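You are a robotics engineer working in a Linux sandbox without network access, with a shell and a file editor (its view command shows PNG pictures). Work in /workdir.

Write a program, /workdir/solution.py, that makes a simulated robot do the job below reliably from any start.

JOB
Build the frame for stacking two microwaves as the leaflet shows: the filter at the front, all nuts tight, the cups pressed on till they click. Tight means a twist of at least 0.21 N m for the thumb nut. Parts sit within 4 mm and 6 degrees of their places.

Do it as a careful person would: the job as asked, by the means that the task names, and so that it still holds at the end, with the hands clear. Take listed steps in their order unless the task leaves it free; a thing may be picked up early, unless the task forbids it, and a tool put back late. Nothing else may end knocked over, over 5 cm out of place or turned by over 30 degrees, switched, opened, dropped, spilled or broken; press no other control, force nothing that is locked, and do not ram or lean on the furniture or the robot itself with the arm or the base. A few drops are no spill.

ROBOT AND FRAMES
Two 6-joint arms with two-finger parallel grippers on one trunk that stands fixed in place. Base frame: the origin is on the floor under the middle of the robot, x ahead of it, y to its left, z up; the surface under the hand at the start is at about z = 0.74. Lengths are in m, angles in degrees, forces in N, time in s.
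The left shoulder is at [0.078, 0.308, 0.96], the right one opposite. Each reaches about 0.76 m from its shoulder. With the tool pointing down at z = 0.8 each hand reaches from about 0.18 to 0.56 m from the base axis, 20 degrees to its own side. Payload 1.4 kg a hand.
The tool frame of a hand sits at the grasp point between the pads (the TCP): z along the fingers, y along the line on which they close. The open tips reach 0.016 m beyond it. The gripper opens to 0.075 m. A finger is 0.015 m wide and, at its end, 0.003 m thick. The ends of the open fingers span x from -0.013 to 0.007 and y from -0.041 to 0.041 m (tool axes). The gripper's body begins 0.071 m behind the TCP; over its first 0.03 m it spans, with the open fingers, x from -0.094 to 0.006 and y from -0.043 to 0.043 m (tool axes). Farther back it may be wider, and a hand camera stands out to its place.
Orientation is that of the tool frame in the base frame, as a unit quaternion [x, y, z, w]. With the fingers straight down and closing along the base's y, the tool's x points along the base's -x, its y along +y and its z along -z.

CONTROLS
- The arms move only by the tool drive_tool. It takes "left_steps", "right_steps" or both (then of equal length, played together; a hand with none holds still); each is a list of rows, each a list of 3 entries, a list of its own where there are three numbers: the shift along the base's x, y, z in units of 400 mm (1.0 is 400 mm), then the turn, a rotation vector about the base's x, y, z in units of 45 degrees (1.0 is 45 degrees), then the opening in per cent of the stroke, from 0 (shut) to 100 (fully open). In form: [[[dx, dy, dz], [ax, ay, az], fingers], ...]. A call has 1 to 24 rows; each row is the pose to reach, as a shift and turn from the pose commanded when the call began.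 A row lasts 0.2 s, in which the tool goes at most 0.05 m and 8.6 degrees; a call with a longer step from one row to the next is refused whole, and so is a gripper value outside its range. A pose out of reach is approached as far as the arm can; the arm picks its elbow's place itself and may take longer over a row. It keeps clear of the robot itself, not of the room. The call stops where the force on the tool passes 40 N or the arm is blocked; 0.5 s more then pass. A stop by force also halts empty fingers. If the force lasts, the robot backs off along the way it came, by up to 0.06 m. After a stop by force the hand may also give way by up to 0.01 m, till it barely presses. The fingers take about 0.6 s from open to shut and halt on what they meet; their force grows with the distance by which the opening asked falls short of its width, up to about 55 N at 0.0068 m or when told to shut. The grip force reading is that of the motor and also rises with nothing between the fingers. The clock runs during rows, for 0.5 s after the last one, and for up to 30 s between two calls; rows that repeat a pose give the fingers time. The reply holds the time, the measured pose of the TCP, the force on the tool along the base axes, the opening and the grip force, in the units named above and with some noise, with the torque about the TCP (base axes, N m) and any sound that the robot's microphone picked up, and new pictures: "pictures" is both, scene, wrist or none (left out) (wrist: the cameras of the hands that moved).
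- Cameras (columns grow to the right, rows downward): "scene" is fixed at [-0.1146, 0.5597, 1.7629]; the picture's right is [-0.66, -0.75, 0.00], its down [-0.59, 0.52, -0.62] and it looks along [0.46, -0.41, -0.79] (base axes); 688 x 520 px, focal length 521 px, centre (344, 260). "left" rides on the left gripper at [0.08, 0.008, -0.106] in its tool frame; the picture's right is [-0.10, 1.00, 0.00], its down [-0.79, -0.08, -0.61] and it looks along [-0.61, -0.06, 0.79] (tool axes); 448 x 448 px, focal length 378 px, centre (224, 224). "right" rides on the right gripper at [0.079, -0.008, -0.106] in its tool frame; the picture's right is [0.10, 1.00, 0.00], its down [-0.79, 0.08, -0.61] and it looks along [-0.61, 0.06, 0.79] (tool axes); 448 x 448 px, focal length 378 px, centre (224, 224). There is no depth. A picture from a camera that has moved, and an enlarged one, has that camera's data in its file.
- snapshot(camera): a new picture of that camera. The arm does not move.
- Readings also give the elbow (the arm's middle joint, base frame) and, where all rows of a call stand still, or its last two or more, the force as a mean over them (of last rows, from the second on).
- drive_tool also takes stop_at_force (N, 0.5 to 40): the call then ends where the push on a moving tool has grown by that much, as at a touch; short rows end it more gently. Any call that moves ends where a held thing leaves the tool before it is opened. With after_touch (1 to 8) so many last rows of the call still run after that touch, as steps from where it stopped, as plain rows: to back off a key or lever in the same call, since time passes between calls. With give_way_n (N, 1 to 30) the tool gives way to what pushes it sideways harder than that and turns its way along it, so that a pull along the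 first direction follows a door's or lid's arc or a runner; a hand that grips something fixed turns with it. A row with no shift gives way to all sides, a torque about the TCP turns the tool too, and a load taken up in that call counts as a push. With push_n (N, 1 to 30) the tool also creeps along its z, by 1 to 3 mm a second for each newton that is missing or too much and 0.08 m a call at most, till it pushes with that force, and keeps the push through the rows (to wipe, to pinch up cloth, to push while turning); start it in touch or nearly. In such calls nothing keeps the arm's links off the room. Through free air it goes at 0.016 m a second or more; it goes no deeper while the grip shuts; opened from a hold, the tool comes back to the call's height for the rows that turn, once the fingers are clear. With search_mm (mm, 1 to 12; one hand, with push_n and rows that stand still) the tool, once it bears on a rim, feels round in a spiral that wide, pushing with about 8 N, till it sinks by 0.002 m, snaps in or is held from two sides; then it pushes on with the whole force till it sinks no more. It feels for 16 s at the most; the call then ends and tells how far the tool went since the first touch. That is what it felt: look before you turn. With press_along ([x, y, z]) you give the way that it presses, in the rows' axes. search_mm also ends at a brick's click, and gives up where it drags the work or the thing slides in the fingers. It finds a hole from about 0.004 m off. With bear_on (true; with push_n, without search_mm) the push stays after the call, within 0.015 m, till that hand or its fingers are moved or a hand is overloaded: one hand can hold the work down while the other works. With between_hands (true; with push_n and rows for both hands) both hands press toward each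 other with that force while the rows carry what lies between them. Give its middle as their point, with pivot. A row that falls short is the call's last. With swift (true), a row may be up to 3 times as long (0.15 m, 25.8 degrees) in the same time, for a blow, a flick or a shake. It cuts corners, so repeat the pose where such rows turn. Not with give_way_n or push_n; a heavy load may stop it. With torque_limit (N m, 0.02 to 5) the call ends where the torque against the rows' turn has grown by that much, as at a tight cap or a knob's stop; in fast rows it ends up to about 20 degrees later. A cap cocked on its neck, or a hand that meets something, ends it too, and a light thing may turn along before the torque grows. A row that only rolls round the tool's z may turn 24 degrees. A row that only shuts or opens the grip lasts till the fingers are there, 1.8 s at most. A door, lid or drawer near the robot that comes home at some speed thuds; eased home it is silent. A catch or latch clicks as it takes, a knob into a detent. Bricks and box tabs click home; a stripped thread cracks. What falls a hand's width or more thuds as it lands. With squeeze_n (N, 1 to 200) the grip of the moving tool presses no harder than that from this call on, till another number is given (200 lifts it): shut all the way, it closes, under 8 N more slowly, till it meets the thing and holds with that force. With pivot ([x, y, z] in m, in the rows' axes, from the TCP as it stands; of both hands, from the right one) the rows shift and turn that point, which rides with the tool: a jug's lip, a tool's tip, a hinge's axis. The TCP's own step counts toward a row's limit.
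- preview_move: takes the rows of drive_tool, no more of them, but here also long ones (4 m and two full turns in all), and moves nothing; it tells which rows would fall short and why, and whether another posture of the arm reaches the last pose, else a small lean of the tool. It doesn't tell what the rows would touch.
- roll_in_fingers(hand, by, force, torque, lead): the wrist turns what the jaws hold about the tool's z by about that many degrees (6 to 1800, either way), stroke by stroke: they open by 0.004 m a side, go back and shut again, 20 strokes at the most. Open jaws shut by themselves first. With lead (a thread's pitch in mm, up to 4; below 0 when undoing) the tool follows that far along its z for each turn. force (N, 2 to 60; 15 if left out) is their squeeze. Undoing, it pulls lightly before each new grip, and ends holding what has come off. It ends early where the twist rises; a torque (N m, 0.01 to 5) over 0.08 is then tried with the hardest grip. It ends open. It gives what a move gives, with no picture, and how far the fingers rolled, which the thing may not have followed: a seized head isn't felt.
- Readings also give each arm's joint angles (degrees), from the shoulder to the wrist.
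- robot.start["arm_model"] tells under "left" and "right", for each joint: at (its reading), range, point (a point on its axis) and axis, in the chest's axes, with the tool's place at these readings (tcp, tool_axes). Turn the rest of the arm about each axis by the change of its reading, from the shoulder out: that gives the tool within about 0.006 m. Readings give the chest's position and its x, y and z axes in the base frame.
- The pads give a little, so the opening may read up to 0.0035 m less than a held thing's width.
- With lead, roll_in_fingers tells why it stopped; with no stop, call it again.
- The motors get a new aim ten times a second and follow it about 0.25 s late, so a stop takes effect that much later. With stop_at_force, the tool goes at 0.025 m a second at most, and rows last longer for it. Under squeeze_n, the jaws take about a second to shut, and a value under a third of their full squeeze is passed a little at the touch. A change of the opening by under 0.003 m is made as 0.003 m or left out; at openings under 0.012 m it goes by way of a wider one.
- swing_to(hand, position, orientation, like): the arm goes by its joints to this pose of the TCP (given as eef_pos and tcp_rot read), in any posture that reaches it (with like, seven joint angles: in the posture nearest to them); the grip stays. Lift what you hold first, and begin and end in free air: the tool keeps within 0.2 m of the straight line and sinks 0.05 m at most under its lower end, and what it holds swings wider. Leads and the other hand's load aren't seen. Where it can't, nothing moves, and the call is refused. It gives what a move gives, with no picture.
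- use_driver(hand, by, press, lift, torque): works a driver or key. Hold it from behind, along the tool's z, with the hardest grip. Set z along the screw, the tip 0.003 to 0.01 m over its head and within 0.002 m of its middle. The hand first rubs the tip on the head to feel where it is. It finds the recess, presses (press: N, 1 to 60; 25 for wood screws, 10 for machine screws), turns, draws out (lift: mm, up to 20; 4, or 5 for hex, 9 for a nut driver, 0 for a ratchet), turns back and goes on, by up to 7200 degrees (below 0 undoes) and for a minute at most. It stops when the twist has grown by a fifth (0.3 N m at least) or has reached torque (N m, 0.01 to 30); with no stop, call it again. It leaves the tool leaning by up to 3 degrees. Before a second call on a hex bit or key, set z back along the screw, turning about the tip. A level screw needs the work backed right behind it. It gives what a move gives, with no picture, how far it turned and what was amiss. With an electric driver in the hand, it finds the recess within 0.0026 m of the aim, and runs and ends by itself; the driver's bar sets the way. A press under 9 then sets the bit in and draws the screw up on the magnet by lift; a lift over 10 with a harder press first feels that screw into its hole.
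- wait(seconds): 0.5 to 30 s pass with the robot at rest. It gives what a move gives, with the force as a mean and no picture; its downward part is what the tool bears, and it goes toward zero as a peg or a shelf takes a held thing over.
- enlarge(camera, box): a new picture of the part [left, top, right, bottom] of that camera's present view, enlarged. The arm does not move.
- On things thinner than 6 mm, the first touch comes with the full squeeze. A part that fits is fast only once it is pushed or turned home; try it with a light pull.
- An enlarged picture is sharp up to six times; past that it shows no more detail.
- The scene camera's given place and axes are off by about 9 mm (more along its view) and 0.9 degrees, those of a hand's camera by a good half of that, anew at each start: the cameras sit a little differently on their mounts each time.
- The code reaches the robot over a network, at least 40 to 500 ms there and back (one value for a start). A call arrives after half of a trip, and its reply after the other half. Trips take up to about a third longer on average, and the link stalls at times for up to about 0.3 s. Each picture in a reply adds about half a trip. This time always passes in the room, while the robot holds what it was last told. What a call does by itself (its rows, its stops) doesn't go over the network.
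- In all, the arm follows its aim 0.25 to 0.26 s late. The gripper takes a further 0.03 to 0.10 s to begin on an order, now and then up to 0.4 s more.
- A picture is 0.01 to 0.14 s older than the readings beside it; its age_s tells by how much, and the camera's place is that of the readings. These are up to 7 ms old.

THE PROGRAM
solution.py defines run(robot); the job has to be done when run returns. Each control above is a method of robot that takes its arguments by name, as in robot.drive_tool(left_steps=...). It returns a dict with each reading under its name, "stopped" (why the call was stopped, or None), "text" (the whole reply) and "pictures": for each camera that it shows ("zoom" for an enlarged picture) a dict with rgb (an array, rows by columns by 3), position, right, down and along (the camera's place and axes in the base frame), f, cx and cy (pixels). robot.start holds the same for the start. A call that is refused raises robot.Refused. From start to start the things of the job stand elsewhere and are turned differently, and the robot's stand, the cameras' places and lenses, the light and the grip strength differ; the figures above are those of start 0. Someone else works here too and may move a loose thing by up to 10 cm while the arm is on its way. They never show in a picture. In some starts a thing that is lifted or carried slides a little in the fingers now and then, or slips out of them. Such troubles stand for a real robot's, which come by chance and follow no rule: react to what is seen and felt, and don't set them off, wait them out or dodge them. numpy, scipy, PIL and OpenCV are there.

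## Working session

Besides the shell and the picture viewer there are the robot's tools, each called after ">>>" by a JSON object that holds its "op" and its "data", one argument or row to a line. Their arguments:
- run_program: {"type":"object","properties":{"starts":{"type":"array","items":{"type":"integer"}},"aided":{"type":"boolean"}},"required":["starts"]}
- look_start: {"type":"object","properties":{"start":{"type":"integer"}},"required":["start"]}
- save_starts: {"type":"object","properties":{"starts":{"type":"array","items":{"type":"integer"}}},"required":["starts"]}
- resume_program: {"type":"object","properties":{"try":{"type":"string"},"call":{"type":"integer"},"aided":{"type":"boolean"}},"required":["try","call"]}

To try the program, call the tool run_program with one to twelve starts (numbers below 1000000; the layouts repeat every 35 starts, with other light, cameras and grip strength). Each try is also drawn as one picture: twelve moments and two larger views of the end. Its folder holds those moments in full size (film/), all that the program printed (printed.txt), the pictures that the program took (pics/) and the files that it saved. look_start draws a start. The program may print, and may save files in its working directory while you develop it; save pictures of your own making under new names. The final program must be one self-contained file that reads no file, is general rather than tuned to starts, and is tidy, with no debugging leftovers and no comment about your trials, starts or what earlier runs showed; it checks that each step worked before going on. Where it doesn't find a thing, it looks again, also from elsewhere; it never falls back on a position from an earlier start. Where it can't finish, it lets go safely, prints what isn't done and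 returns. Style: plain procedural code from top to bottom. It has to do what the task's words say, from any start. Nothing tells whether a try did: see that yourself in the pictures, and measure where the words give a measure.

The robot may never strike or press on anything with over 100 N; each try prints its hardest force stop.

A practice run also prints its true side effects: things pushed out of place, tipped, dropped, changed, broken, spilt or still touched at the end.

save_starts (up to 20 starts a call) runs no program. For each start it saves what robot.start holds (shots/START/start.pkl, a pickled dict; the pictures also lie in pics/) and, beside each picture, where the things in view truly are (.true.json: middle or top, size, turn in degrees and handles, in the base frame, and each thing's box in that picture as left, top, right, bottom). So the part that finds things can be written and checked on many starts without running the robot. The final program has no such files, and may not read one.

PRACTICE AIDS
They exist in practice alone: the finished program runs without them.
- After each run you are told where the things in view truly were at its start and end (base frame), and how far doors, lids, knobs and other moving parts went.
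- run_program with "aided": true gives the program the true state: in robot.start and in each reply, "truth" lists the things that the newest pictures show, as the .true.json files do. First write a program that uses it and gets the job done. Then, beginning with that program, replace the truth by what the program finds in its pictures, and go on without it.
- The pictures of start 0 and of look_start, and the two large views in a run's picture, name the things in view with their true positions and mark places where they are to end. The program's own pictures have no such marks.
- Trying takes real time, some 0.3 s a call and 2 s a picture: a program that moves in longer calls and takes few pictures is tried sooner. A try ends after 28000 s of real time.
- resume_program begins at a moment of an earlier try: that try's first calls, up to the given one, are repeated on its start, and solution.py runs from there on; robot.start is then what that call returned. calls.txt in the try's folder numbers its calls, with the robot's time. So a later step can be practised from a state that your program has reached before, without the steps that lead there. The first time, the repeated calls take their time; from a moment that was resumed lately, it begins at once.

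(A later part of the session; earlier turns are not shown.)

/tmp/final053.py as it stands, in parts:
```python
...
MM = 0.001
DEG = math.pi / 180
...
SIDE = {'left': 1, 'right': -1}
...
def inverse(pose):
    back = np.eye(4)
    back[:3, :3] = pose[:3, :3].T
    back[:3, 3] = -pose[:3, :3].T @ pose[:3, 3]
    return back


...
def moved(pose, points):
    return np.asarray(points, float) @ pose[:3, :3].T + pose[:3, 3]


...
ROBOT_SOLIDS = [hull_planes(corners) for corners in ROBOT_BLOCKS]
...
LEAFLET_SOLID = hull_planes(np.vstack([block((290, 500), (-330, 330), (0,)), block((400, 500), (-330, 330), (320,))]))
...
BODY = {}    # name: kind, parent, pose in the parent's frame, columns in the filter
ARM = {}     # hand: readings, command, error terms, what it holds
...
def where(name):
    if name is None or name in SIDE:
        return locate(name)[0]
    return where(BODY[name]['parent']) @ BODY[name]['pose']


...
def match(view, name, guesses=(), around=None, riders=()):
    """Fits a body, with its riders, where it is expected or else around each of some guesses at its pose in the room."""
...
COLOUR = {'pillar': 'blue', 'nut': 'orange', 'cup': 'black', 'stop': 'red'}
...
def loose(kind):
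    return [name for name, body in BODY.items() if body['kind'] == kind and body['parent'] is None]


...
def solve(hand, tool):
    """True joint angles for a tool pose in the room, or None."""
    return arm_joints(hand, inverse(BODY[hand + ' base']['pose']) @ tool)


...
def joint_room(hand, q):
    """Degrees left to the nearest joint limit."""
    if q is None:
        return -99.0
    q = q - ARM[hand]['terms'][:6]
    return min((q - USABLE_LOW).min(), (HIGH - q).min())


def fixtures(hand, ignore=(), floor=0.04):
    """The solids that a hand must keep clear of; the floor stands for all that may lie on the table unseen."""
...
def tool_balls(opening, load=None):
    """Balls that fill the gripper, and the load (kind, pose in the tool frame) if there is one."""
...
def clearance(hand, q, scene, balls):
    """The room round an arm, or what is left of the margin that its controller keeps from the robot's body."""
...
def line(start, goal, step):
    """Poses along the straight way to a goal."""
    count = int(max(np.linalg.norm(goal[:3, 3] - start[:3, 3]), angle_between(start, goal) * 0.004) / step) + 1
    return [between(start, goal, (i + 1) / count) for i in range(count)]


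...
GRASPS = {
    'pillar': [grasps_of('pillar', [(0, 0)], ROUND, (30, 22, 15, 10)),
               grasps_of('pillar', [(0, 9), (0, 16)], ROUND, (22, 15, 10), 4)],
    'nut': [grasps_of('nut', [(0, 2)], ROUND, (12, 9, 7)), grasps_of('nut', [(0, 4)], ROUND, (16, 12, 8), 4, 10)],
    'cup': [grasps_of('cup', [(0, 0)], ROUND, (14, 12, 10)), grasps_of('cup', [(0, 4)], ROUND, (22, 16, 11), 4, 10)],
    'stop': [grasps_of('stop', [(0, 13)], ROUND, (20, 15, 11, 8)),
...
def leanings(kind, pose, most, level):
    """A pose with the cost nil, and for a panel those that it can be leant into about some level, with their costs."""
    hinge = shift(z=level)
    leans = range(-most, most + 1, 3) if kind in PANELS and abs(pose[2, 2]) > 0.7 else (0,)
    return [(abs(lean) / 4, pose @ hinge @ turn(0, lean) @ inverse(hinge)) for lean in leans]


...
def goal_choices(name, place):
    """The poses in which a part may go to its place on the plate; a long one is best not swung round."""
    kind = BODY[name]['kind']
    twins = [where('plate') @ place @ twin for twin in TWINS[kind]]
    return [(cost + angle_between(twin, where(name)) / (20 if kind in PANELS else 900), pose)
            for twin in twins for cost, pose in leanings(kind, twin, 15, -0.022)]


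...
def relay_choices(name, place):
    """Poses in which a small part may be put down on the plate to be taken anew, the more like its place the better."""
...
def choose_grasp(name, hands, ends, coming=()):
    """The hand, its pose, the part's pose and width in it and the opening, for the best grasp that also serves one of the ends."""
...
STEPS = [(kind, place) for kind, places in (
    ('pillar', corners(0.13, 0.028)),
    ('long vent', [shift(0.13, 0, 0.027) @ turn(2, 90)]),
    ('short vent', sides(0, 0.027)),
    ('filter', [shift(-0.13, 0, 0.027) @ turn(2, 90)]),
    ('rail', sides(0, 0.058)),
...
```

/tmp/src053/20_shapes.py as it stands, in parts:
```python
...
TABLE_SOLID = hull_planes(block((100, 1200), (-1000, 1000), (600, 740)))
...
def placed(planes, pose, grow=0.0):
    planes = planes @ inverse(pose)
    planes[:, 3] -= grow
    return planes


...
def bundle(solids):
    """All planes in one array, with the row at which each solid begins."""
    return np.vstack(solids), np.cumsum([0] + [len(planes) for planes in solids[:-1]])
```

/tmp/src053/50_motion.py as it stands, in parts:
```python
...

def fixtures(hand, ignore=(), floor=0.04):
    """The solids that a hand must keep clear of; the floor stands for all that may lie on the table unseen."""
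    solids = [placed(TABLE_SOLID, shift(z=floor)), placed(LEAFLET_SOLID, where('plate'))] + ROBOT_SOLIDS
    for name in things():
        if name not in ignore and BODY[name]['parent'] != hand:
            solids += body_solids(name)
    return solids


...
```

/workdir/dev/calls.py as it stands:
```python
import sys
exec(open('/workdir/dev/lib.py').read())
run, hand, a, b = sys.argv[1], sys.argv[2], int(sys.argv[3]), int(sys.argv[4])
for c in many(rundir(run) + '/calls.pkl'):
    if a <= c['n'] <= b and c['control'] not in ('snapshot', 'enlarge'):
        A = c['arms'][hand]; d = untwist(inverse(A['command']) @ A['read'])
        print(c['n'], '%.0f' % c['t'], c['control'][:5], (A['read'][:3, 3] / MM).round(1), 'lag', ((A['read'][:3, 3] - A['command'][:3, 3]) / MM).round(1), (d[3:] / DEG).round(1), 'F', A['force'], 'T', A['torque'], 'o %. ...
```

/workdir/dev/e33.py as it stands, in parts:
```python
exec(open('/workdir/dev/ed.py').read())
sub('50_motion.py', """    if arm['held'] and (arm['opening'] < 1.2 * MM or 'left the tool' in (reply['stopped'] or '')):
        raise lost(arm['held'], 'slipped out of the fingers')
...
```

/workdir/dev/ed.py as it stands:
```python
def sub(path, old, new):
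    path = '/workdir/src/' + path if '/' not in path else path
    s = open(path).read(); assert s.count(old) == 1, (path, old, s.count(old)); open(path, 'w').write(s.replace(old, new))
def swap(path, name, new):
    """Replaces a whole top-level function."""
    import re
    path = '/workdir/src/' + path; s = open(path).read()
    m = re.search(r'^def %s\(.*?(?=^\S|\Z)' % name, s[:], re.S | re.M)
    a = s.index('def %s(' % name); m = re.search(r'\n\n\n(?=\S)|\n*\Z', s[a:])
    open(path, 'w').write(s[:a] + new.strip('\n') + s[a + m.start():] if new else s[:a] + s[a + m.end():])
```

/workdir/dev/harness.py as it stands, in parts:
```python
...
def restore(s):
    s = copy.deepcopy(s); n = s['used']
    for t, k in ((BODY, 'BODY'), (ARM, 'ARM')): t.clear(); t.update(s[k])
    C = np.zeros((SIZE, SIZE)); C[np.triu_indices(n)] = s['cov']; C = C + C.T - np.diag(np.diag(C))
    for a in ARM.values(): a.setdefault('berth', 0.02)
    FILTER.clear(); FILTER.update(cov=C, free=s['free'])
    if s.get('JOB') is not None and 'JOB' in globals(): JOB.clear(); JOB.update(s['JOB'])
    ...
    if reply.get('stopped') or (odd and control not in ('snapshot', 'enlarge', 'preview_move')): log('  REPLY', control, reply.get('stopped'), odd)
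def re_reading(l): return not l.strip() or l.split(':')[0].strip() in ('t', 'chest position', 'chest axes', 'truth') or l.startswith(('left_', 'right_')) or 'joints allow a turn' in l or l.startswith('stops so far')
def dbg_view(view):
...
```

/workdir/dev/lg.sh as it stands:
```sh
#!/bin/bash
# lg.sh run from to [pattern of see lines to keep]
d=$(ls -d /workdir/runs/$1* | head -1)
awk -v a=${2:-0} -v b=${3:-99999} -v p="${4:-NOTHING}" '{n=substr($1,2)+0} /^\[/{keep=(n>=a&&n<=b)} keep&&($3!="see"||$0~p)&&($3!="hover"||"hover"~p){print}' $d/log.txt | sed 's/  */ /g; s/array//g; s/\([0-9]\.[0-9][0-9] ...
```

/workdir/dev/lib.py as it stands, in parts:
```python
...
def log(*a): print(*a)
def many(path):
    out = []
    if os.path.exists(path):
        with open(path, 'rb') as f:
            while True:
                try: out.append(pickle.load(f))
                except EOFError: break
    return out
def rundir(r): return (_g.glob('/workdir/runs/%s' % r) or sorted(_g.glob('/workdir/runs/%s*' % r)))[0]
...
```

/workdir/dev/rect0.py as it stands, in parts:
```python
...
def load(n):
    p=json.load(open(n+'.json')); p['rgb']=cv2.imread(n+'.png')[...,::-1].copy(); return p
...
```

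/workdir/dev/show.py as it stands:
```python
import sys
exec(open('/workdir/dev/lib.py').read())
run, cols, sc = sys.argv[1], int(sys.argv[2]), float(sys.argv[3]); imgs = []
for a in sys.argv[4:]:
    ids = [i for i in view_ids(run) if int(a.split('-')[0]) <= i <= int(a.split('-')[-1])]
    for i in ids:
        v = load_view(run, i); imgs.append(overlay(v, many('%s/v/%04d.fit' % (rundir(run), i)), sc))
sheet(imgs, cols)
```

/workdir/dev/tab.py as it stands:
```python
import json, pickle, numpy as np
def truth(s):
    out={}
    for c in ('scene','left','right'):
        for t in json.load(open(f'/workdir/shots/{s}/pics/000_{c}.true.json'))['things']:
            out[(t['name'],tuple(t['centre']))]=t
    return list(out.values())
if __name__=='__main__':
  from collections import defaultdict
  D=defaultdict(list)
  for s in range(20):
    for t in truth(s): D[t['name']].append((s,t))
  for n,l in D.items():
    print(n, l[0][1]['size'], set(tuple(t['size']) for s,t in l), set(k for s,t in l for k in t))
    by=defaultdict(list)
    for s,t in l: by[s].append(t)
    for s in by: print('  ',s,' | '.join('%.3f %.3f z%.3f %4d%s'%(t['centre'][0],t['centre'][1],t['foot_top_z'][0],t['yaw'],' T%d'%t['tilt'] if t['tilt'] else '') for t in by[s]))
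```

```bash
cd /workdir; sed -n '/^TOOL_BLOCKS/,/^FINGER_BALLS/p' src/20_shapes.py | head -40; cat > dev/t62.py <<'E'
import sys, time
exec(open('/workdir/dev/lib.py').read())
def probe(run, ck, name, hand='left'):
    restore(pickle.load(open(_g.glob('/workdir/runs/%s/ck/%s*' % (run, ck))[0], 'rb'))['state'])
    kind, pose = BODY[name]['kind'], where(name)
    print(run, name, (pose[:3, 3] / MM).round(), (BODY[hand + ' base']['pose'][:3, 3] / MM).round(1), ARM[hand]['terms'][:6].round(1))
    scene = bundle(fixtures(hand, [name], 0.0)); bare = bundle([placed(TABLE_SOLID, np.eye(4))])
    rows = []
    for tier in range(len(GRASPS[kind])):
        for cost, width, opening, grasp in GRASPS[kind][tier]:
            for more, start in leanings(kind, pose, 48, 0.014):
                tool = start @ grasp
                if tool[2, 2] > -0.05: continue
                q = solve(hand, tool)
                if q is None: continue
                jr = joint_room(hand, q)
                if jr < -14: continue
                balls = tool_balls(opening)
                rows.append((min(jr / 2, 1e3 * clearance(hand, q, scene, balls)), jr, 1e3 * clearance(hand, q, scene, balls), 1e3 * clearance(hand, q, bare, balls), tier, cost + more, math.acos(-tool[2, 2]) / DEG, q.round(), (grasp[:3, 3] / MM).round(), round(width / MM)))
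    rows.sort(key=lambda r: -r[0])
    for r in rows[:8]: print('  room %.1f clear %.1f bare %.1f tier %d cost %.1f steep %.0f' % r[1:7], *r[7:])
probe('053_start24', '0074', 'pillar 4')
probe('053_start26', '0944', 'stop 2')
probe('053_start26', '0074', 'stop 2')
probe('053_start20', '0260', 'long vent 1')
E
python3 dev/t62.py
```

```text
TOOL_BLOCKS = [block((-97, 2), (-46, 46), (-85, -57)), block((-75, -13), (-31, 31), (-200, -85)),
               block((-142, -75), (-31, 31), (-215, -140)), block((70, 101), (-20, 20), (-135, -106)),
               block((-15, 75), (-16, 16), (-160, -128))]
LINK_BLOCKS = {1: block((-40, 40), (-45, 45), (-35, 300)), 2: block((-35, 280), (-42, 42), (-30, 98)),
               3: block((-35, 35), (-35, 35), (-100, 30))}
ROBOT_BLOCKS = [block((-400, 162), (-425, 425), (794, 858)), block((-60, 60), (-80, 80), (858, 1400))] + [
    block((10, 115), (y - 50, y + 50), (858, 1000)) for y in (-300, 300)]


def finger_balls():
    balls = []
    for z in (14.5, 10, 5, 0, -6, -13, -21, -30, -40, -50):
        a, b, thick = (np.interp(-z, -FINGER[:, 0], FINGER[:, i]) for i in (1, 2, 3))
        for x in np.linspace(a + thick / 2, b - thick / 2, int((b - a) / max(thick, 5)) + 1):
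            balls.append((x, thick / 2, z, thick / 2))
    return np.array(balls) * MM


FINGER_BALLS = finger_balls()
053_start24 pillar 4 [715. 231. 764.] [42.5 -0.8  2.2] [ 0.2  1.1  0.9  2.4 -1.4 -1.4]
  room 37.4 clear -15.5 bare -15.5 tier 1 cost 6.4 steep 72 [  7.  59.  99. -48.  92.   0.] [-14. -25.  25.] 55
  room 49.8 clear -15.7 bare 27.6 tier 1 cost 6.4 steep 56 [  7.  56.  86. -17.  92.   1.] [-14. -24.  28.] 55
  room 54.0 clear -16.1 bare 14.7 tier 1 cost 6.4 steep 60 [  7.  57.  90. -25.  92.   1.] [-14. -24.  25.] 55
  room 44.3 clear -16.6 bare -10.3 tier 1 cost 6.4 steep 68 [  7.  58.  96. -41.  92.   0.] [-14. -25.  21.] 55
  room 49.0 clear -16.7 bare -4.5 tier 1 cost 3.4 steep 68 [ 12.  59.  92. -37. 110.   8.] [ -7. -25.  27.] 49
  room 34.1 clear -16.8 bare 36.4 tier 0 cost 6.9 steep 45 [ 7. 60. 70.  6. 91.  1.] [-14. -24.  27.] 55
  room 41.1 clear -17.0 bare -16.4 tier 1 cost 3.4 steep 72 [ 12.  61.  95. -45. 111.   7.] [ -7. -26.  25.] 49
  room 45.3 clear -17.7 bare -3.7 tier 1 cost 6.4 steep 68 [  7.  57.  96. -40.  92.   0.] [-14. -24.  27.] 55Traceback (most recent call last):
  File "/workdir/dev/t62.py", line 23, in <module>
    probe('053_start26', '0944', 'stop 2')
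    ~~~~~^^^^^^^^^^^^^^^^^^^^^^^^^^^^^^^^^
  File "/workdir/dev/t62.py", line 5, in probe
    kind, pose = BODY[name]['kind'], where(name)
                 ~~~~^^^^^^
KeyError: 'stop 2'
```

```bash
cd /workdir; python3 dev/calls.py 053_start47 right 914 920; grep "^\[918 " runs/053_start47/log.txt | head -3 | cut -c1-600; python3 - <<'E'
exec(open('/workdir/dev/lib.py').read())
for run, hand, ns in (('053_start47','right',(916,917,918)),('053_start26','left',(960,961,978,979,981,985)),('053_start29','left',(659,660,727,728)),('053_start29','right',(727,728,734,761)),('053_start47','left',(622,623,672,673))):
    for c in many(rundir(run)+'/calls.pkl'):
        if c['n'] in ns: print(run,c['n'],hand,c['arms'][hand]['q'].round(), (c['arms'][hand]['read'][:3,3]/MM).round(), c['arms'][hand]['force'])
E
grep "strokes" runs/053_start29/log.txt runs/053_start47/log.txt | cut -c1-100; python3 dev/show.py 053_start47 3 1.0 908-926
```

```text
914 1984 drive [ 671.  -139.8  823.5] lag [ -2.5  -0.4 -31.3] [0.2 1.  0.6] F [-3.7 -0.8  0.4] T [0.0, -0.03, 0.0] o 0.0 9.0
915 1986 drive [ 674.3 -139.7  828.6] lag [ 2.6  1.9 10. ] [ 0.1 -0.9 -0.2] F [0.1 1.1 1. ] T [0.0, 0.0, -0.03] o 0.0 8.8
916 1989 drive [ 678.7 -139.2  818.5] lag [ 5.5  1.9 -1.1] [-0.1 -1.8 -0.1] F [-0.5 -0.5  2.2] T [-0.01, 0.04, 0.0] o 0.0 9.6
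917 1990 drive [ 677.1 -139.5  817.5] lag [ 3.9  1.6 15. ] [ 0.1 -1.5 -0. ] F [0.8 0.3 4.8] T [-0.03, -0.02, -0.01] o 0.0 8.9
918 1993 drive [ 682.3 -137.7  820.8] lag [32.8  9.  44.6] [ 0.1 -9.5 -0.1] F [3.2 0.5 0.1] T [0.02, -0.07, 0.01] o 0.0 9.9
919 1994 drive [ 679.5 -138.4  818.9] lag [-2.8 -0.7 -1.9] [-0.1  0.9  0.1] F [3.2 0.6 0.1] T [0.0, -0.07, 0.01] o 0.0 9.3
920 1996 drive [ 671.1 -140.8  854.1] lag [-11.2  -3.1  33.3] [0.  3.9 0.1] F [ 2.   1.9 -0.8] T [0.0, 0.0, -0.03] o 0.0 9.1
[918 1993s]   REPLY drive_tool stopped in row 6 (right hand): the arm was blocked (hand on something outside); the commanded pose is now the measured one ['stopped in row 6 (right hand): the arm was blocked (hand on something outside); the commanded pose is now the measured one']
[918 1993s] press 10 [9.5 0.4 6.5] [3.2 0.5 0.1]
053_start47 916 right [14. 66. 47. 25. 89.  1.] [ 679. -139.  818.] [-0.5 -0.5  2.2]
053_start47 917 right [14. 66. 47. 25. 89.  0.] [ 677. -140.  818.] [0.8 0.3 4.8]
053_start47 918 right [14. 66. 47. 23. 89.  1.] [ 682. -138.  821.] [3.2 0.5 0.1]
053_start26 960 left [  0.  73.  37.  36.  86. -10.] [684. 293. 788.] [-6.7  0.3  1.3]
053_start26 961 left [  0.  74.  34.  41.  85. -10.] [672. 292. 787.] [-4.3 -0.3  2.2]
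053_start26 978 left [ 5. 62. 35. 49. 98. 12.] [661. 258. 888.] [-5.8  1.1 -1.1]
053_start26 979 left [ 2. 68. 34. 44. 95. -4.] [676. 293. 841.] [ 1.4 -0.5 -1.2]
053_start26 981 left [ 2. 68. 34. 48. 97. -6.] [659. 298. 842.] [ 4.7  0.1 -0.9]
053_start26 985 left [  0.  74.  34.  36.  85. -10.] [693. 292. 800.] [ 5.4  0.1 -0.3]
053_start29 659 left [-36. -16.  94.  77.  89.  -1.] [ 254.  436. 1085.] [0.1 0.2 0. ]
053_start29 660 left [-36. -16.  94.  77.  89.  -1.] [ 254.  436. 1085.] [-0.2  0.2  0. ]
053_start29 727 left [-36. -16.  94.  77.  89.  -1.] [ 254.  436. 1085.] [ 0.5 -0.5  0.6]
053_start29 728 left [-36. -16.  94.  77.  89.  -1.] [ 254.  436. 1085.] [-0.2  0.4  0.6]
053_start29 727 right [ 30.  63.  49.  56. 136.  73.] [ 572. -113.  825.] [-1.7 -2.1  1.1]
053_start29 728 right [ 15.  42.  93.   3.  74. -20.] [ 574. -129.  819.] [ 1.3 -0.2  0.2]
053_start29 734 right [ 23.  41.  95.   1. 105.  13.] [ 569. -120.  821.] [ 0.4  0.2 -0.9]
053_start29 761 right [ 22.  41.  96.  -1. 102.  10.] [ 569. -121.  820.] [-1.1 -0.9  0.4]
053_start47 622 left [-35. -16.  94.  72.  90.  -0.] [ 269.  446. 1089.] [ 0.6  0.  -1. ]
053_start47 623 left [-35. -16.  94.  72.  90.  -0.] [ 269.  446. 1089.] [ 0.4 -0.7 -0.3]
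053_start47 672 left [-35. -16.  94.  72.  90.  -0.] [ 268.  446. 1089.] [0.4 0.  0. ]
053_start47 673 left [-35. -16.  94.  72.  90.  -0.] [ 269.  446. 1089.] [ 0.2 -0.3 -0.1]
runs/053_start29/log.txt:[465 1017s] strokes 30 150.0
runs/053_start29/log.txt:[535 1227s] strokes 15 165.0
runs/053_start29/log.txt:[601 1408s] strokes 45 135.0
runs/053_start29/log.txt:[660 1618s] strokes 45 135.0
runs/053_start29/log.txt:[728 1766s] strokes 45 135.0
runs/053_start29/log.txt:[734 1783s] strokes 45 135.0
runs/053_start29/log.txt:[761 1845s] strokes 45 135.0
runs/053_start29/log.txt:[770 1874s] strokes 45 135.0
runs/053_start29/log.txt:[797 1938s] strokes 45 135.0
runs/053_start29/log.txt:[803 1956s] strokes 45 135.0
runs/053_start29/log.txt:[813 1993s] strokes 45 135.0
runs/053_start29/log.txt:[823 2030s] strokes 45 135.0
runs/053_start29/log.txt:[873 2145s] strokes 15 165.0
runs/053_start47/log.txt:[458 864s] strokes 40 135.0
runs/053_start47/log.txt:[539 1099s] strokes 15 165.0
runs/053_start47/log.txt:[604 1270s] strokes 45 82.5
runs/053_start47/log.txt:[623 1324s] strokes 45 82.5
runs/053_start47/log.txt:[673 1466s] strokes 45 82.5
runs/053_start47/log.txt:[769 1653s] strokes 15 165.0
```

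View /workdir/m.png

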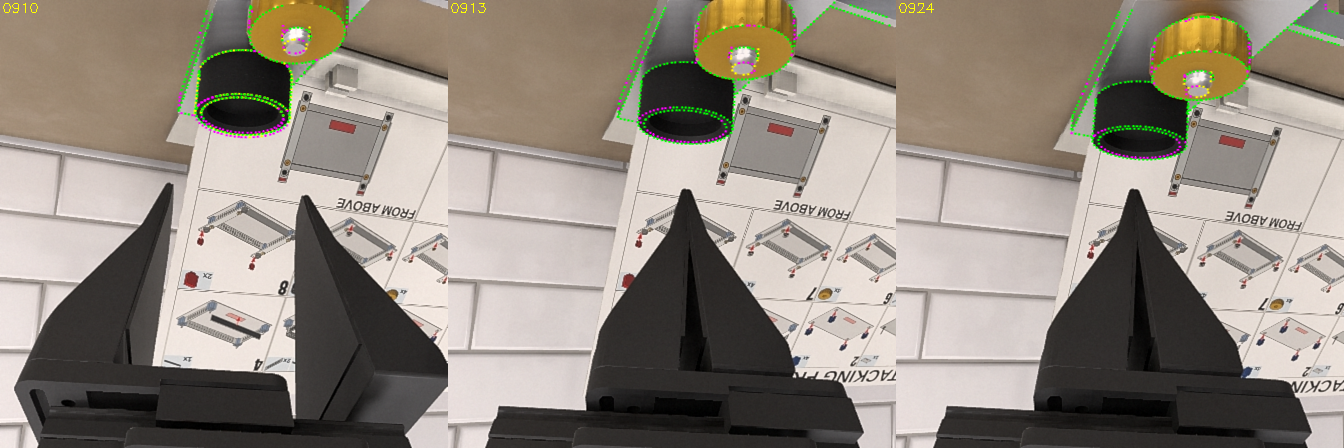

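```bash
cd /workdir; grep -n "LEAFLET_SOLID =" -B2 -A2 src/*.py; python3 - <<'E'
exec(open('/workdir/dev/lib.py').read())
import re,glob
out=[]
for f in sorted(glob.glob('runs/05[23]_start*/log.txt')):
    run=f.split('/')[1]; lines=open(f).read().splitlines()
    ps=[(int(m.group(1)),int(m.group(2)),m.group(3)) for l in lines for m in [re.match(r'\[(\d+) \d+s\] press (\d+) (.*)',l)] if m]
    blocked={int(m.group(1)) for l in lines for m in [re.match(r'\[(\d+) .*REPLY.*blocked',l)] if m}
    cs={c['n']:c for c in many(rundir(run)+'/calls.pkl')}
    seq=[]
    for n,force,rest in ps:
        if force==5: seq.append([])
        c,d=cs[n],cs.get(n+1)
        hand=min(SIDE,key=lambda h:c['arms'][h]['read'][2,3])
        lag=np.linalg.norm((d['arms'][hand]['command']-c['arms'][hand]['read'])[:3,3])/MM
        seq[-1].append((force,round(lag),c['arms'][hand]['force'][2],'B' if n in blocked else '',round(c['arms'][hand]['q'][2]), round(c['t']-cs[n-1]['t'],1)))
    for s in seq[:5]: out.append((s[0][1],run,s))
out.sort(key=lambda r:-r[0])
for r in out[:16]: print(r[1],'elbow',r[2][0][4],[(a,b,float(c),d,t) for a,b,c,d,_,t in r[2]])
import collections
print(collections.Counter(r[2][-1][0] for r in out))
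E
```

```text
src/20_shapes.py-156-ROBOT_SOLIDS = [hull_planes(corners) for corners in ROBOT_BLOCKS]
src/20_shapes.py-157-TABLE_SOLID = hull_planes(block((100, 1200), (-1000, 1000), (600, 740)))
src/20_shapes.py:158:LEAFLET_SOLID = hull_planes(np.vstack([block((290, 500), (-330, 330), (0,)), block((400, 500), (-330, 330), (320,))]))
src/20_shapes.py-159-
src/20_shapes.py-160-
053_start47 elbow 47 [(5, 50, 4.8, '', 1.7), (10, 0, 0.1, 'B', 2.3)]
053_start47 elbow 47 [(5, 50, 5.6, '', 1.6), (10, 0, 0.7, 'B', 2.3)]
053_start47 elbow 46 [(5, 50, 4.7, '', 1.7), (10, 0, -0.6, 'B', 2.3)]
052_start35 elbow 60 [(5, 44, 4.4, '', 1.6), (10, 87, 8.4, '', 1.6), (18, 87, 9.4, '', 2.6)]
052_start43 elbow 60 [(5, 44, 5.0, '', 1.6), (10, 87, 10.4, '', 1.8), (18, 86, 9.5, '', 2.6)]
052_start35 elbow 58 [(5, 41, 5.9, '', 1.6), (10, 79, 8.0, '', 1.8), (18, 78, 7.5, '', 2.8)]
052_start38 elbow 56 [(5, 40, 6.5, '', 1.6), (10, 77, 11.1, '', 1.6), (18, 76, 9.5, '', 2.6)]
052_start43 elbow 63 [(5, 40, 6.5, '', 1.6), (10, 79, 9.3, '', 1.8), (18, 77, 9.7, '', 2.6)]
052_start47 elbow 62 [(5, 40, 5.5, '', 1.6), (10, 79, 9.6, '', 1.9), (18, 78, 7.7, '', 2.8)]
053_start47 elbow 62 [(5, 40, 4.8, '', 1.6), (10, 79, 9.9, '', 1.8), (18, 79, 10.9, '', 2.7), (21, 78, 9.6, '', 2.8)]
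052_start45 elbow 60 [(5, 39, 5.2, '', 1.6), (10, 78, 10.3, '', 1.8), (18, 77, 11.1, '', 2.6)]
053_start29 elbow 60 [(5, 39, 5.7, '', 1.8), (10, 78, 9.9, '', 2.1), (18, 77, 8.9, '', 2.9)]
053_start22 elbow 59 [(5, 36, 4.2, '', 1.7), (10, 70, 10.8, '', 1.9), (18, 69, 8.4, '', 2.9)]
052_start36 elbow 54 [(5, 35, 5.2, '', 1.9), (10, 69, 8.8, '', 1.9), (18, 68, 10.6, '', 3.0)]
052_start37 elbow 50 [(5, 35, 4.6, '', 1.6), (10, 69, 11.1, '', 1.6), (18, 68, 10.0, '', 2.6)]
052_start38 elbow 54 [(5, 35, 4.1, '', 1.6), (10, 69, 8.5, '', 1.6), (18, 68, 11.5, '', 2.6)]
Counter({18: 57, 21: 19, 24: 4, 10: 3})
```

```bash
cd /workdir; python3 - <<'E'
from PIL import Image
import glob
ims=[Image.open(sorted(glob.glob('runs/053_start%d/pics/*scene.png'%s))[0]).convert('RGB') for s in (24,26,20)]
W=Image.new('RGB',(688*2,520*2))
for i,im in enumerate(ims): W.paste(im,(688*(i%2),520*(i//2)))
W.save('m2.png')
E
python3 dev/show.py 053_start24 4 0.9 75-84
```

```text
(no output)
```

View /workdir/m2.png

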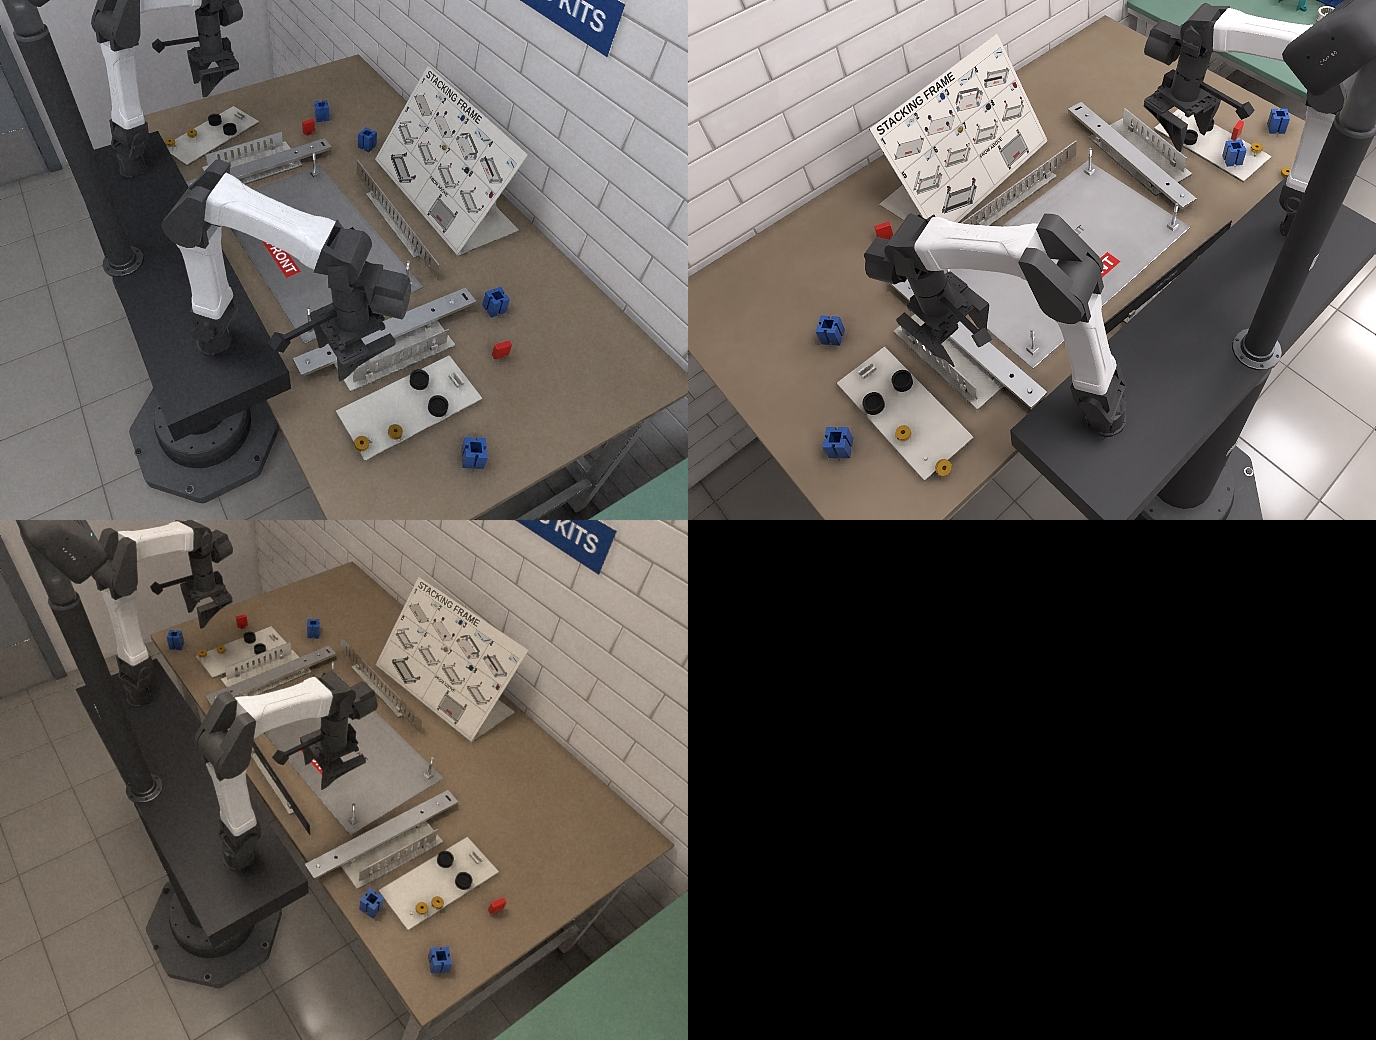

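View /workdir/m.png

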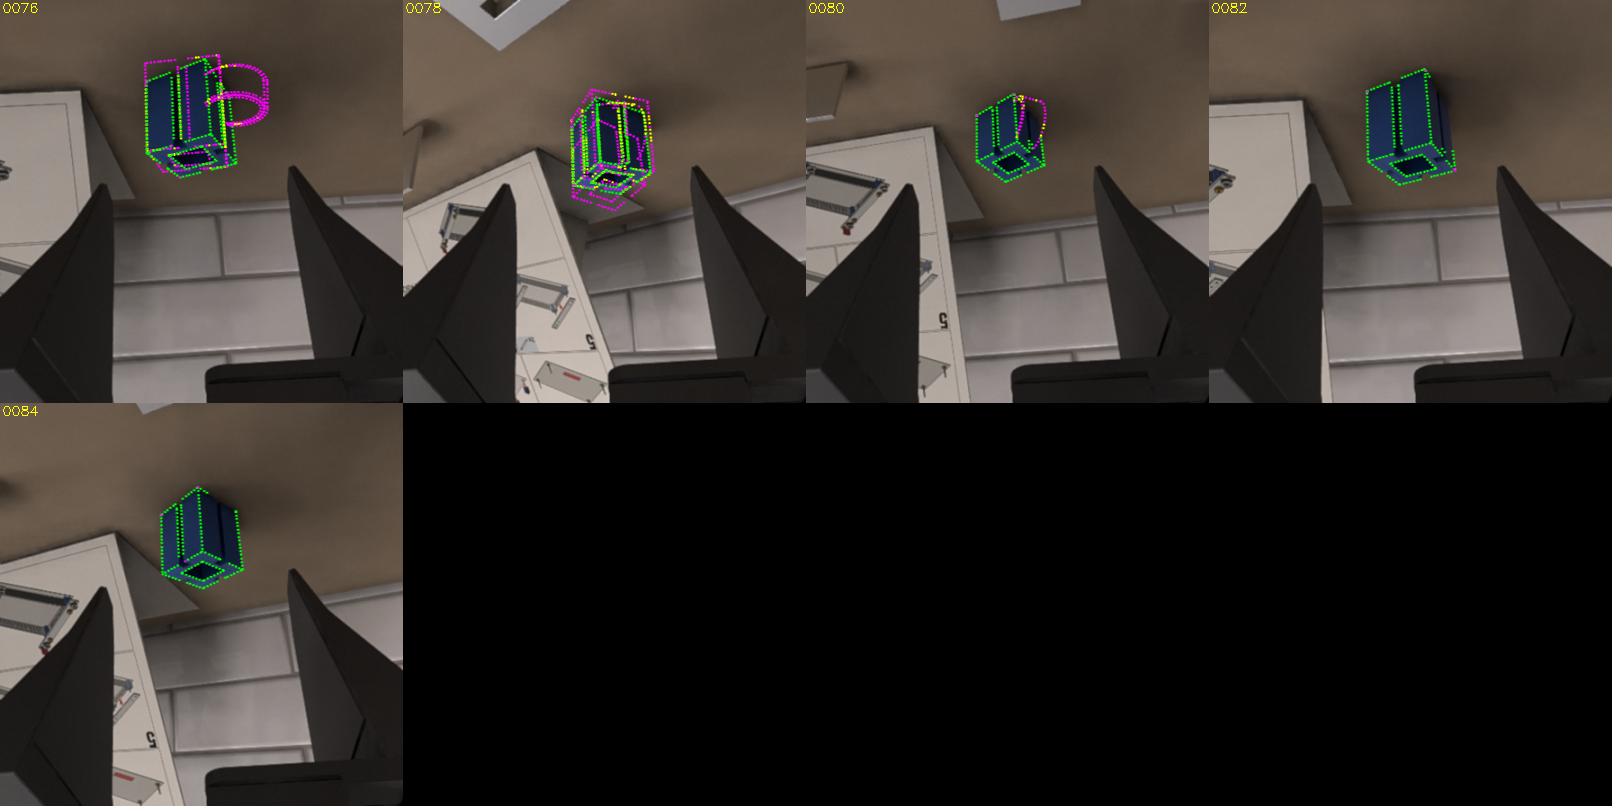

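```bash
cd /workdir; ls shots | head -50 | tr '\n' ' '; python3 - <<'E'
import json,glob
f=sorted(glob.glob('shots/*/pics/*scene.true.json'))[0]
d=json.load(open(f)); 
d=d if isinstance(d,list) else d.get('things',d)
print(f,[t.get('name') for t in d])
E
python3 - <<'E'
exec(open('/workdir/dev/lib.py').read())
import json,glob
from PIL import Image, ImageDraw
done={}; tiles=[]
for r in sorted(glob.glob('runs/05[0-3]_start*'))+sorted(glob.glob('runs/04[6-9]_start*')):
    lay=int(r.split('start')[1])%35
    p=sorted(glob.glob(r+'/pics/000*scene.png')); ck=sorted(glob.glob(r+'/ck/*_1_pillar.pkl'))
    if lay in done or not p or not ck: continue
    done[lay]=1
    restore(pickle.load(open(ck[0],'rb'))['state'])
    cam=json.load(open(p[0][:-4]+'.json'))
    im=np.array(Image.open(p[0]).convert('RGB'))
    C=where('scene camera') if 'scene camera' in BODY else None
    if C is None:
        C=np.eye(4); C[:3,:3]=np.array([cam['right'],cam['down'],cam['along']]).T; C[:3,3]=cam['position']
    ys,xs=np.meshgrid(np.linspace(0.36,-0.36,360),np.linspace(0.5,0.2,150))
    P=moved(inverse(C)@where('plate'),np.c_[xs.ravel(),ys.ravel(),np.zeros(xs.size)])
    px=(P[:,:2]/P[:,2:]*cam['f']+(cam['cx'],cam['cy'])).reshape(150,360,2).astype(np.float32)
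    t=cv2.remap(im,px,None,cv2.INTER_LINEAR)
    for y in (0.3,0.2,-0.2,-0.3): cv2.line(t,(int((0.36-y)*500),100),(int((0.36-y)*500),149),(255,0,0),1)
    cv2.line(t,(0,105),(359,105),(0,255,0),1)
    cv2.putText(t,'%d x%.2f y%.2f'%(lay,*where('plate')[:2,3]),(2,12),0,0.45,(255,255,0),1)
    tiles.append(t)
while len(tiles)%5: tiles.append(tiles[0]*0)
Image.fromarray(np.vstack([np.hstack(tiles[i:i+5]) for i in range(0,len(tiles),5)])).save('m.png')
E
```

```text
0 1 10 11 12 13 14 15 16 17 18 19 2 3 4 5 6 7 8 9 shots/0/pics/000_scene.true.json ['stacking plate', 'air filter', 'short vent panel', 'top rail', 'rear stop', 'corner pillar', 'corner pillar', 'long vent panel', 'short vent panel', 'top rail', 'rear stop', 'corner pillar', 'corner pillar', 'thumb nut', 'foot cup', 'thumb nut']
```

View /workdir/m.png

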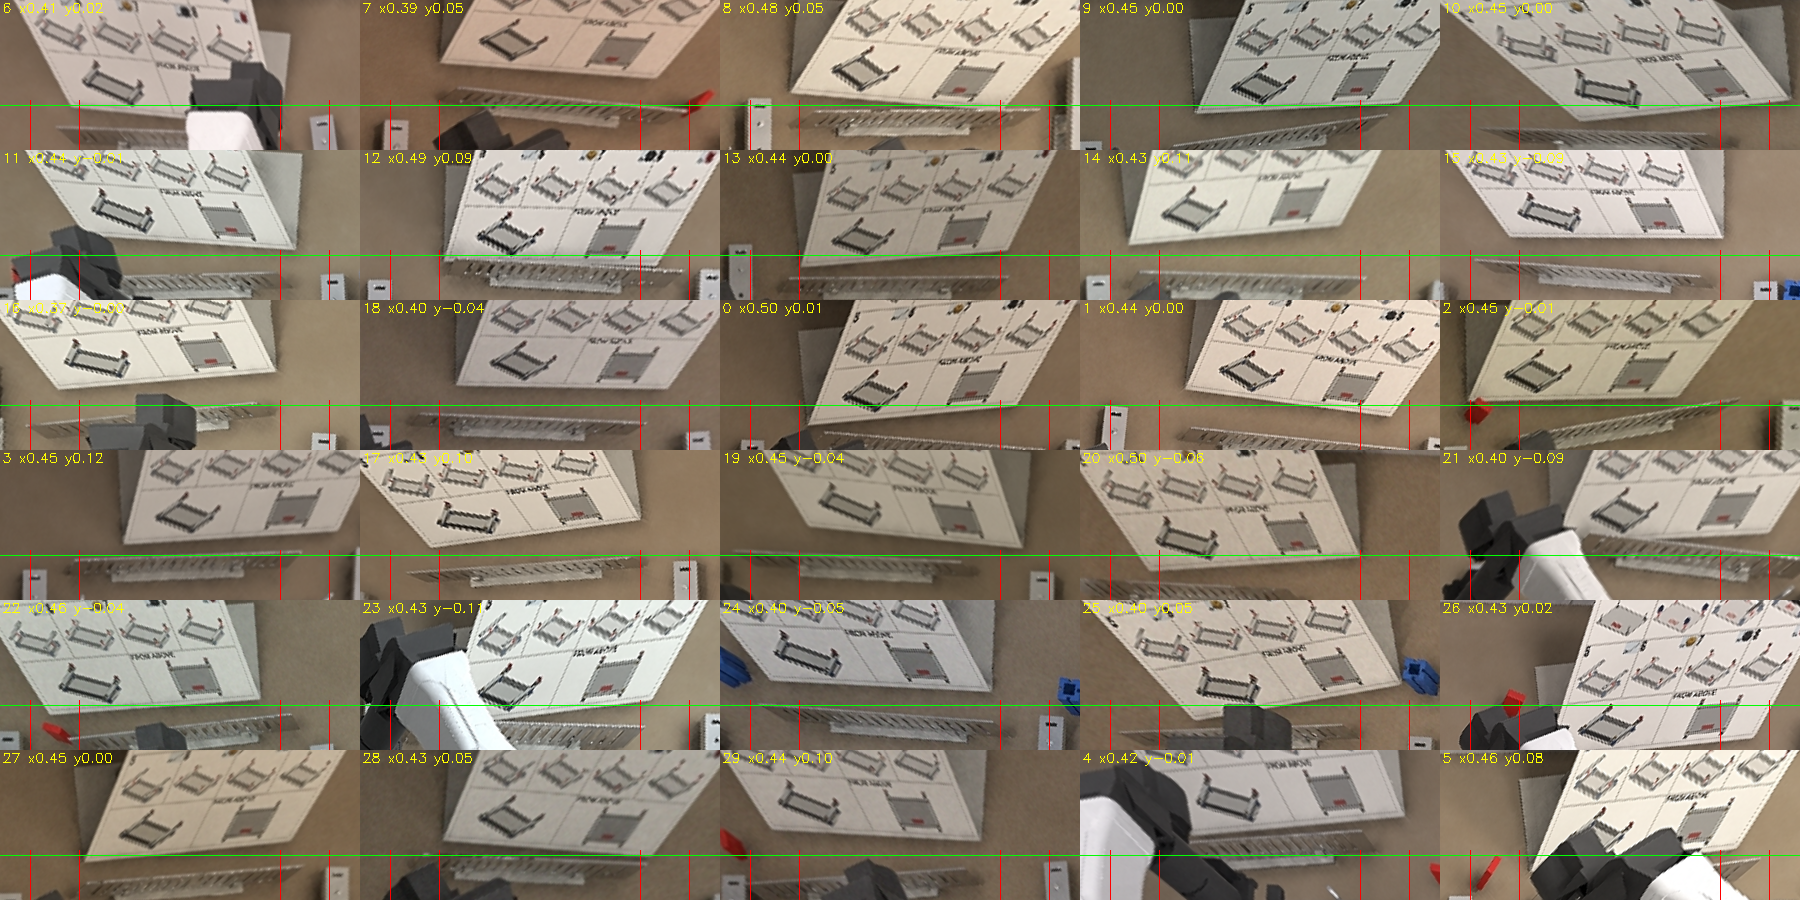

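```bash
cd /workdir; cat > dev/e34.py <<'E'
exec(open('/workdir/dev/ed.py').read())
sub('50_motion.py', """def fixtures(hand, ignore=(), floor=0.04):""", """def leaflet_zone():
    \"\"\"Where the leaflet may stand: behind the plate, but not where a small part is known to be.\"\"\"
    spots = [(inverse(where('plate')) @ where(name))[:2, 3] for kind in COLOUR for name in loose(kind)]
    cuts = [(0, np.sign(y), 0, 0.06 - abs(y)) if abs(y) > 0.16 else (-1, 0, 0, x + 0.045) for x, y in spots if x > 0.25]
    return placed(np.vstack([LEAFLET_SOLID, *cuts]), where('plate'))


def fixtures(hand, ignore=(), floor=0.04):""")
sub('50_motion.py', "placed(LEAFLET_SOLID, where('plate'))] + ROBOT_SOLIDS", "leaflet_zone()] + ROBOT_SOLIDS")
E
python3 dev/e34.py; grep -n "LEAFLET" src/*.py | cut -c1-120; python3 dev/build.py dev; sed -i "s/^probe('053_start26', '0944'.*//" dev/t62.py; cat >> dev/t62.py <<'E'
for run, ck, name, step in (('053_start24', '0074', 'pillar 4', 0), ('053_start26', '0074', 'stop 2', 18)):
    restore(pickle.load(open(_g.glob('/workdir/runs/%s/ck/%s*' % (run, ck))[0], 'rb'))['state'])
    place = STEPS[step][1]
    choose_grasp(name, ['left'], goal_choices(name, place)); choose_grasp(name, ['left'], relay_choices(name, place))
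E
python3 dev/t62.py; grep -h "REPLY.*passed its limit" runs/053_start29/log.txt runs/053_start47/log.txt | cut -c1-70; bash dev/lg.sh 053_start29 720 740 | cut -c1-150 | head -14; bash dev/lg.sh 053_start47 612 630 | cut -c1-150 | head -12
```

```text
src/20_shapes.py:158:LEAFLET_SOLID = hull_planes(np.vstack([block((290, 500), (-330, 330), (0,)), block((400, 500), (-33
src/50_motion.py:103:    return placed(np.vstack([LEAFLET_SOLID, *cuts]), where('plate'))
2805 lines
053_start24 pillar 4 [715. 231. 764.] [42.5 -0.8  2.2] [ 0.2  1.1  0.9  2.4 -1.4 -1.4]
  room 32.5 clear 22.0 bare 38.3 tier 0 cost 9.9 steep 45 [  4.  61.  68.   8.  79. -12.] [-21. -21.  29.] 57
  room 31.0 clear 18.4 bare 34.8 tier 0 cost 9.4 steep 45 [  4.  62.  67.   9.  79. -12.] [-18. -18.  26.] 57
  room 30.8 clear 14.1 bare 38.5 tier 1 cost 9.4 steep 48 [  4.  63.  67.   5.  78. -12.] [-10. -10.  29.] 57
  room 34.3 clear 14.1 bare 38.5 tier 1 cost 9.4 steep 48 [  4.  61.  70.   4.  78. -12.] [-16. -16.  29.] 57
  room 28.7 clear 13.5 bare 29.8 tier 0 cost 9.1 steep 45 [  4.  64.  65.   9.  79. -12.] [-15. -15.  21.] 57
  room 26.0 clear 15.6 bare 38.2 tier 1 cost 9.4 steep 44 [  4.  64.  62.  13.  79. -12.] [-14. -14.  29.] 57
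  room 34.1 clear 12.6 bare 36.4 tier 0 cost 6.9 steep 45 [ 7. 60. 70.  6. 91.  1.] [-14. -24.  27.] 55
  room 36.7 clear 12.1 bare 38.5 tier 1 cost 6.4 steep 48 [ 7. 60. 73.  1. 92.  1.] [-11. -19.  29.] 55
053_start26 stop 2 [759. 276. 763.] [46.6 -4.2 -5.9] [-0.4 -0.   0.5  6.  -2.   0.3]
  room 20.1 clear 9.4 bare 36.6 tier 1 cost 3.4 steep 50 [ 2. 67. 56.  8. 88. -3.] [12.  3. 28.] 37
  room 19.3 clear 9.3 bare 38.6 tier 1 cost 3.4 steep 50 [ 2. 68. 55.  9. 88. -3.] [11.  3. 29.] 37
  room 18.7 clear 9.2 bare 34.6 tier 1 cost 3.1 steep 50 [ 2. 68. 54.  9. 88. -3.] [10.  3. 25.] 37
  room 17.9 clear 9.1 bare 36.6 tier 1 cost 3.1 steep 50 [ 2. 69. 53.  9. 88. -3.] [ 9.  2. 27.] 37
  room 16.8 clear 8.1 bare 32.1 tier 1 cost 3.0 steep 50 [ 2. 70. 52.  9. 88. -3.] [ 7.  2. 23.] 37
  room 16.0 clear 7.7 bare 34.0 tier 1 cost 3.0 steep 50 [ 2. 70. 51. 10. 88. -3.] [ 6.  2. 25.] 37
  room 26.3 clear 7.6 bare 31.7 tier 1 cost 6.4 steep 54 [  5.  66.  62.   0. 102.   8.] [12.  7. 27.] 37
  room 31.4 clear 7.6 bare 18.5 tier 1 cost 6.1 steep 58 [  5.  65.  67.  -8. 103.   8.] [10.  6. 24.] 37
053_start20 long vent 1 [716.  68. 770.] [16.9 -2.6 -1.2] [ 0.8  0.2  0.6 -1.6  2.8  1.1]
  room 23.4 clear 11.4 bare 27.1 tier 0 cost 12.1 steep 55 [ 19.  71.  59.  -2.  74. -77.] [ 5. -0. 23.] 3
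  room 21.1 clear 11.3 bare 24.2 tier 0 cost 12.0 steep 55 [ 19.  72.  57.  -1.  74. -77.] [ 3. -0. 19.] 3
  room 20.5 clear 12.4 bare 28.0 tier 0 cost 11.3 steep 56 [ 16.  72.  56.   1.  64. -77.] [ 7. -0. 23.] 3
  room 22.7 clear 10.2 bare 24.9 tier 0 cost 12.0 steep 58 [ 16.  72.  58.  -4.  65. -78.] [ 4. -0. 19.] 3
  room 24.9 clear 10.1 bare 27.6 tier 0 cost 12.1 steep 58 [ 16.  71.  61.  -5.  65. -78.] [ 7. -0. 23.] 3
  room 19.8 clear 12.9 bare 26.7 tier 0 cost 12.1 steep 52 [ 21.  72.  55.   2.  83. -76.] [ 4. -0. 23.] 3
  room 18.6 clear 13.7 bare 27.5 tier 0 cost 11.3 steep 52 [ 19.  72.  54.   4.  74. -76.] [ 5. -0. 23.] 3
  room 18.2 clear 12.5 bare 25.2 tier 0 cost 11.2 steep 56 [ 16.  73.  54.   2.  65. -77.] [ 4. -0. 19.] 3
grasp pillar 4 8 5.7 ('left', 'steep 53', 40, 'lean 0', array([-0.,  0., 31.]), array([ 14.,  64.,  67.,   4., 120.,  26.]))
grasp pillar 4 360 5.6 ('left', 'steep 53', 40, 'lean 0', array([-0.,  0., 31.]), array([ 14.,  64.,  67.,   4., 120.,  26.]))
grasp stop 2 2 7.5 ('left', 'steep 47', 37, 'lean 0', array([ 9., -0., 24.]), array([ 2., 71., 47., 16., 89., -3.]))
grasp stop 2 216 7.4 ('left', 'steep 47', 37, 'lean 0', array([ 9., -0., 24.]), array([ 2., 71., 47., 16., 89., -3.]))
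[660 1618s]   REPLY drive_tool stopped in row 9 (right hand): the forc
[728 1766s]   REPLY drive_tool stopped in row 11 (right hand): the for
[734 1783s]   REPLY drive_tool stopped in row 9 (right hand): the forc
[761 1845s]   REPLY drive_tool stopped in row 9 (right hand): the forc
[770 1874s]   REPLY drive_tool stopped in row 9 (right hand): the forc
[797 1938s]   REPLY drive_tool stopped in row 9 (right hand): the forc
[803 1956s]   REPLY drive_tool stopped in row 9 (right hand): the forc
[813 1993s]   REPLY drive_tool stopped in row 9 (right hand): the forc
[823 2030s]   REPLY drive_tool stopped in row 9 (right hand): the forc
[623 1324s]   REPLY drive_tool stopped in row 6 (right hand): the forc
[673 1466s]   REPLY drive_tool stopped in row 6 (right hand): the forc
[723 1751s] twists 0.15 [0. 0.05 0.08 0.02 0.02 0.08 0.12 0.08 0.18 0.17 0.17 0.13 0.08 0. 0.18] 28.29 33.4
[727 1763s] stroke 5 -1.5 [0.9 1.1 0.6] 29.4 13.4 0.13 [-1.7 -2.1 1.1]
[728 1766s] REPLY drive_tool stopped in row 11 (right hand): the force on the tool passed its limit at 40 N (the readings are from after the stop); th
[728 1766s] SETBACK the hand is stopped at a nut
[728 1766s] strokes 45 135.0
[733 1780s] stroke 0 0.3 [ 0.6 -0.9 2.9] 29.4 10.9 0.18 [-3.6 -4. -0.2]
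[734 1783s] REPLY drive_tool stopped in row 9 (right hand): the force on the tool passed its limit at 40 N (the readings are from after the stop); the
[734 1783s] SETBACK the hand is stopped at a nut
[734 1783s] strokes 45 135.0
[739 1797s] stroke 0 0.5 [ 0.2 -1.1 1.2] 28.8 8.2 0.07 [-3.6 -2.7 0.6]
[613 1295s] stroke 2 6.7 [0.5 0. 1.6] 29.3 14.8 0.02 [-4.1 -2.6 0.5]
[615 1301s] stroke 3 6.5 [0.1 0.4 0.7] 29.5 14.0 0.06 [ 0. -0.7 0.3]
[617 1308s] stroke 4 6.2 [1.1 0.1 2. ] 29.3 13.9 0.06 [-1.5 -1.7 0.1]
[620 1316s] stroke 5 5.9 [-1.8 0.9 -1.8] 28.7 12.2 0.05 [-0.9 -0.3 0.7]
[622 1322s] stroke 6 5.6 [-0.4 -0.2 -0.9] 29.3 14.4 0.06 [-0.8 -0.4 0.7]
[623 1324s] REPLY drive_tool stopped in row 6 (right hand): the force on the tool passed its limit at 40 N (the readings are from after the stop); the
[623 1324s] SETBACK the hand is stopped at a nut
[623 1324s] strokes 45 82.5
[628 1334s] stroke 0 6.3 [-0.1 -0.9 2.8] 29.5 14.1 0.03 [ 0.1 -0.6 -0.1]
```

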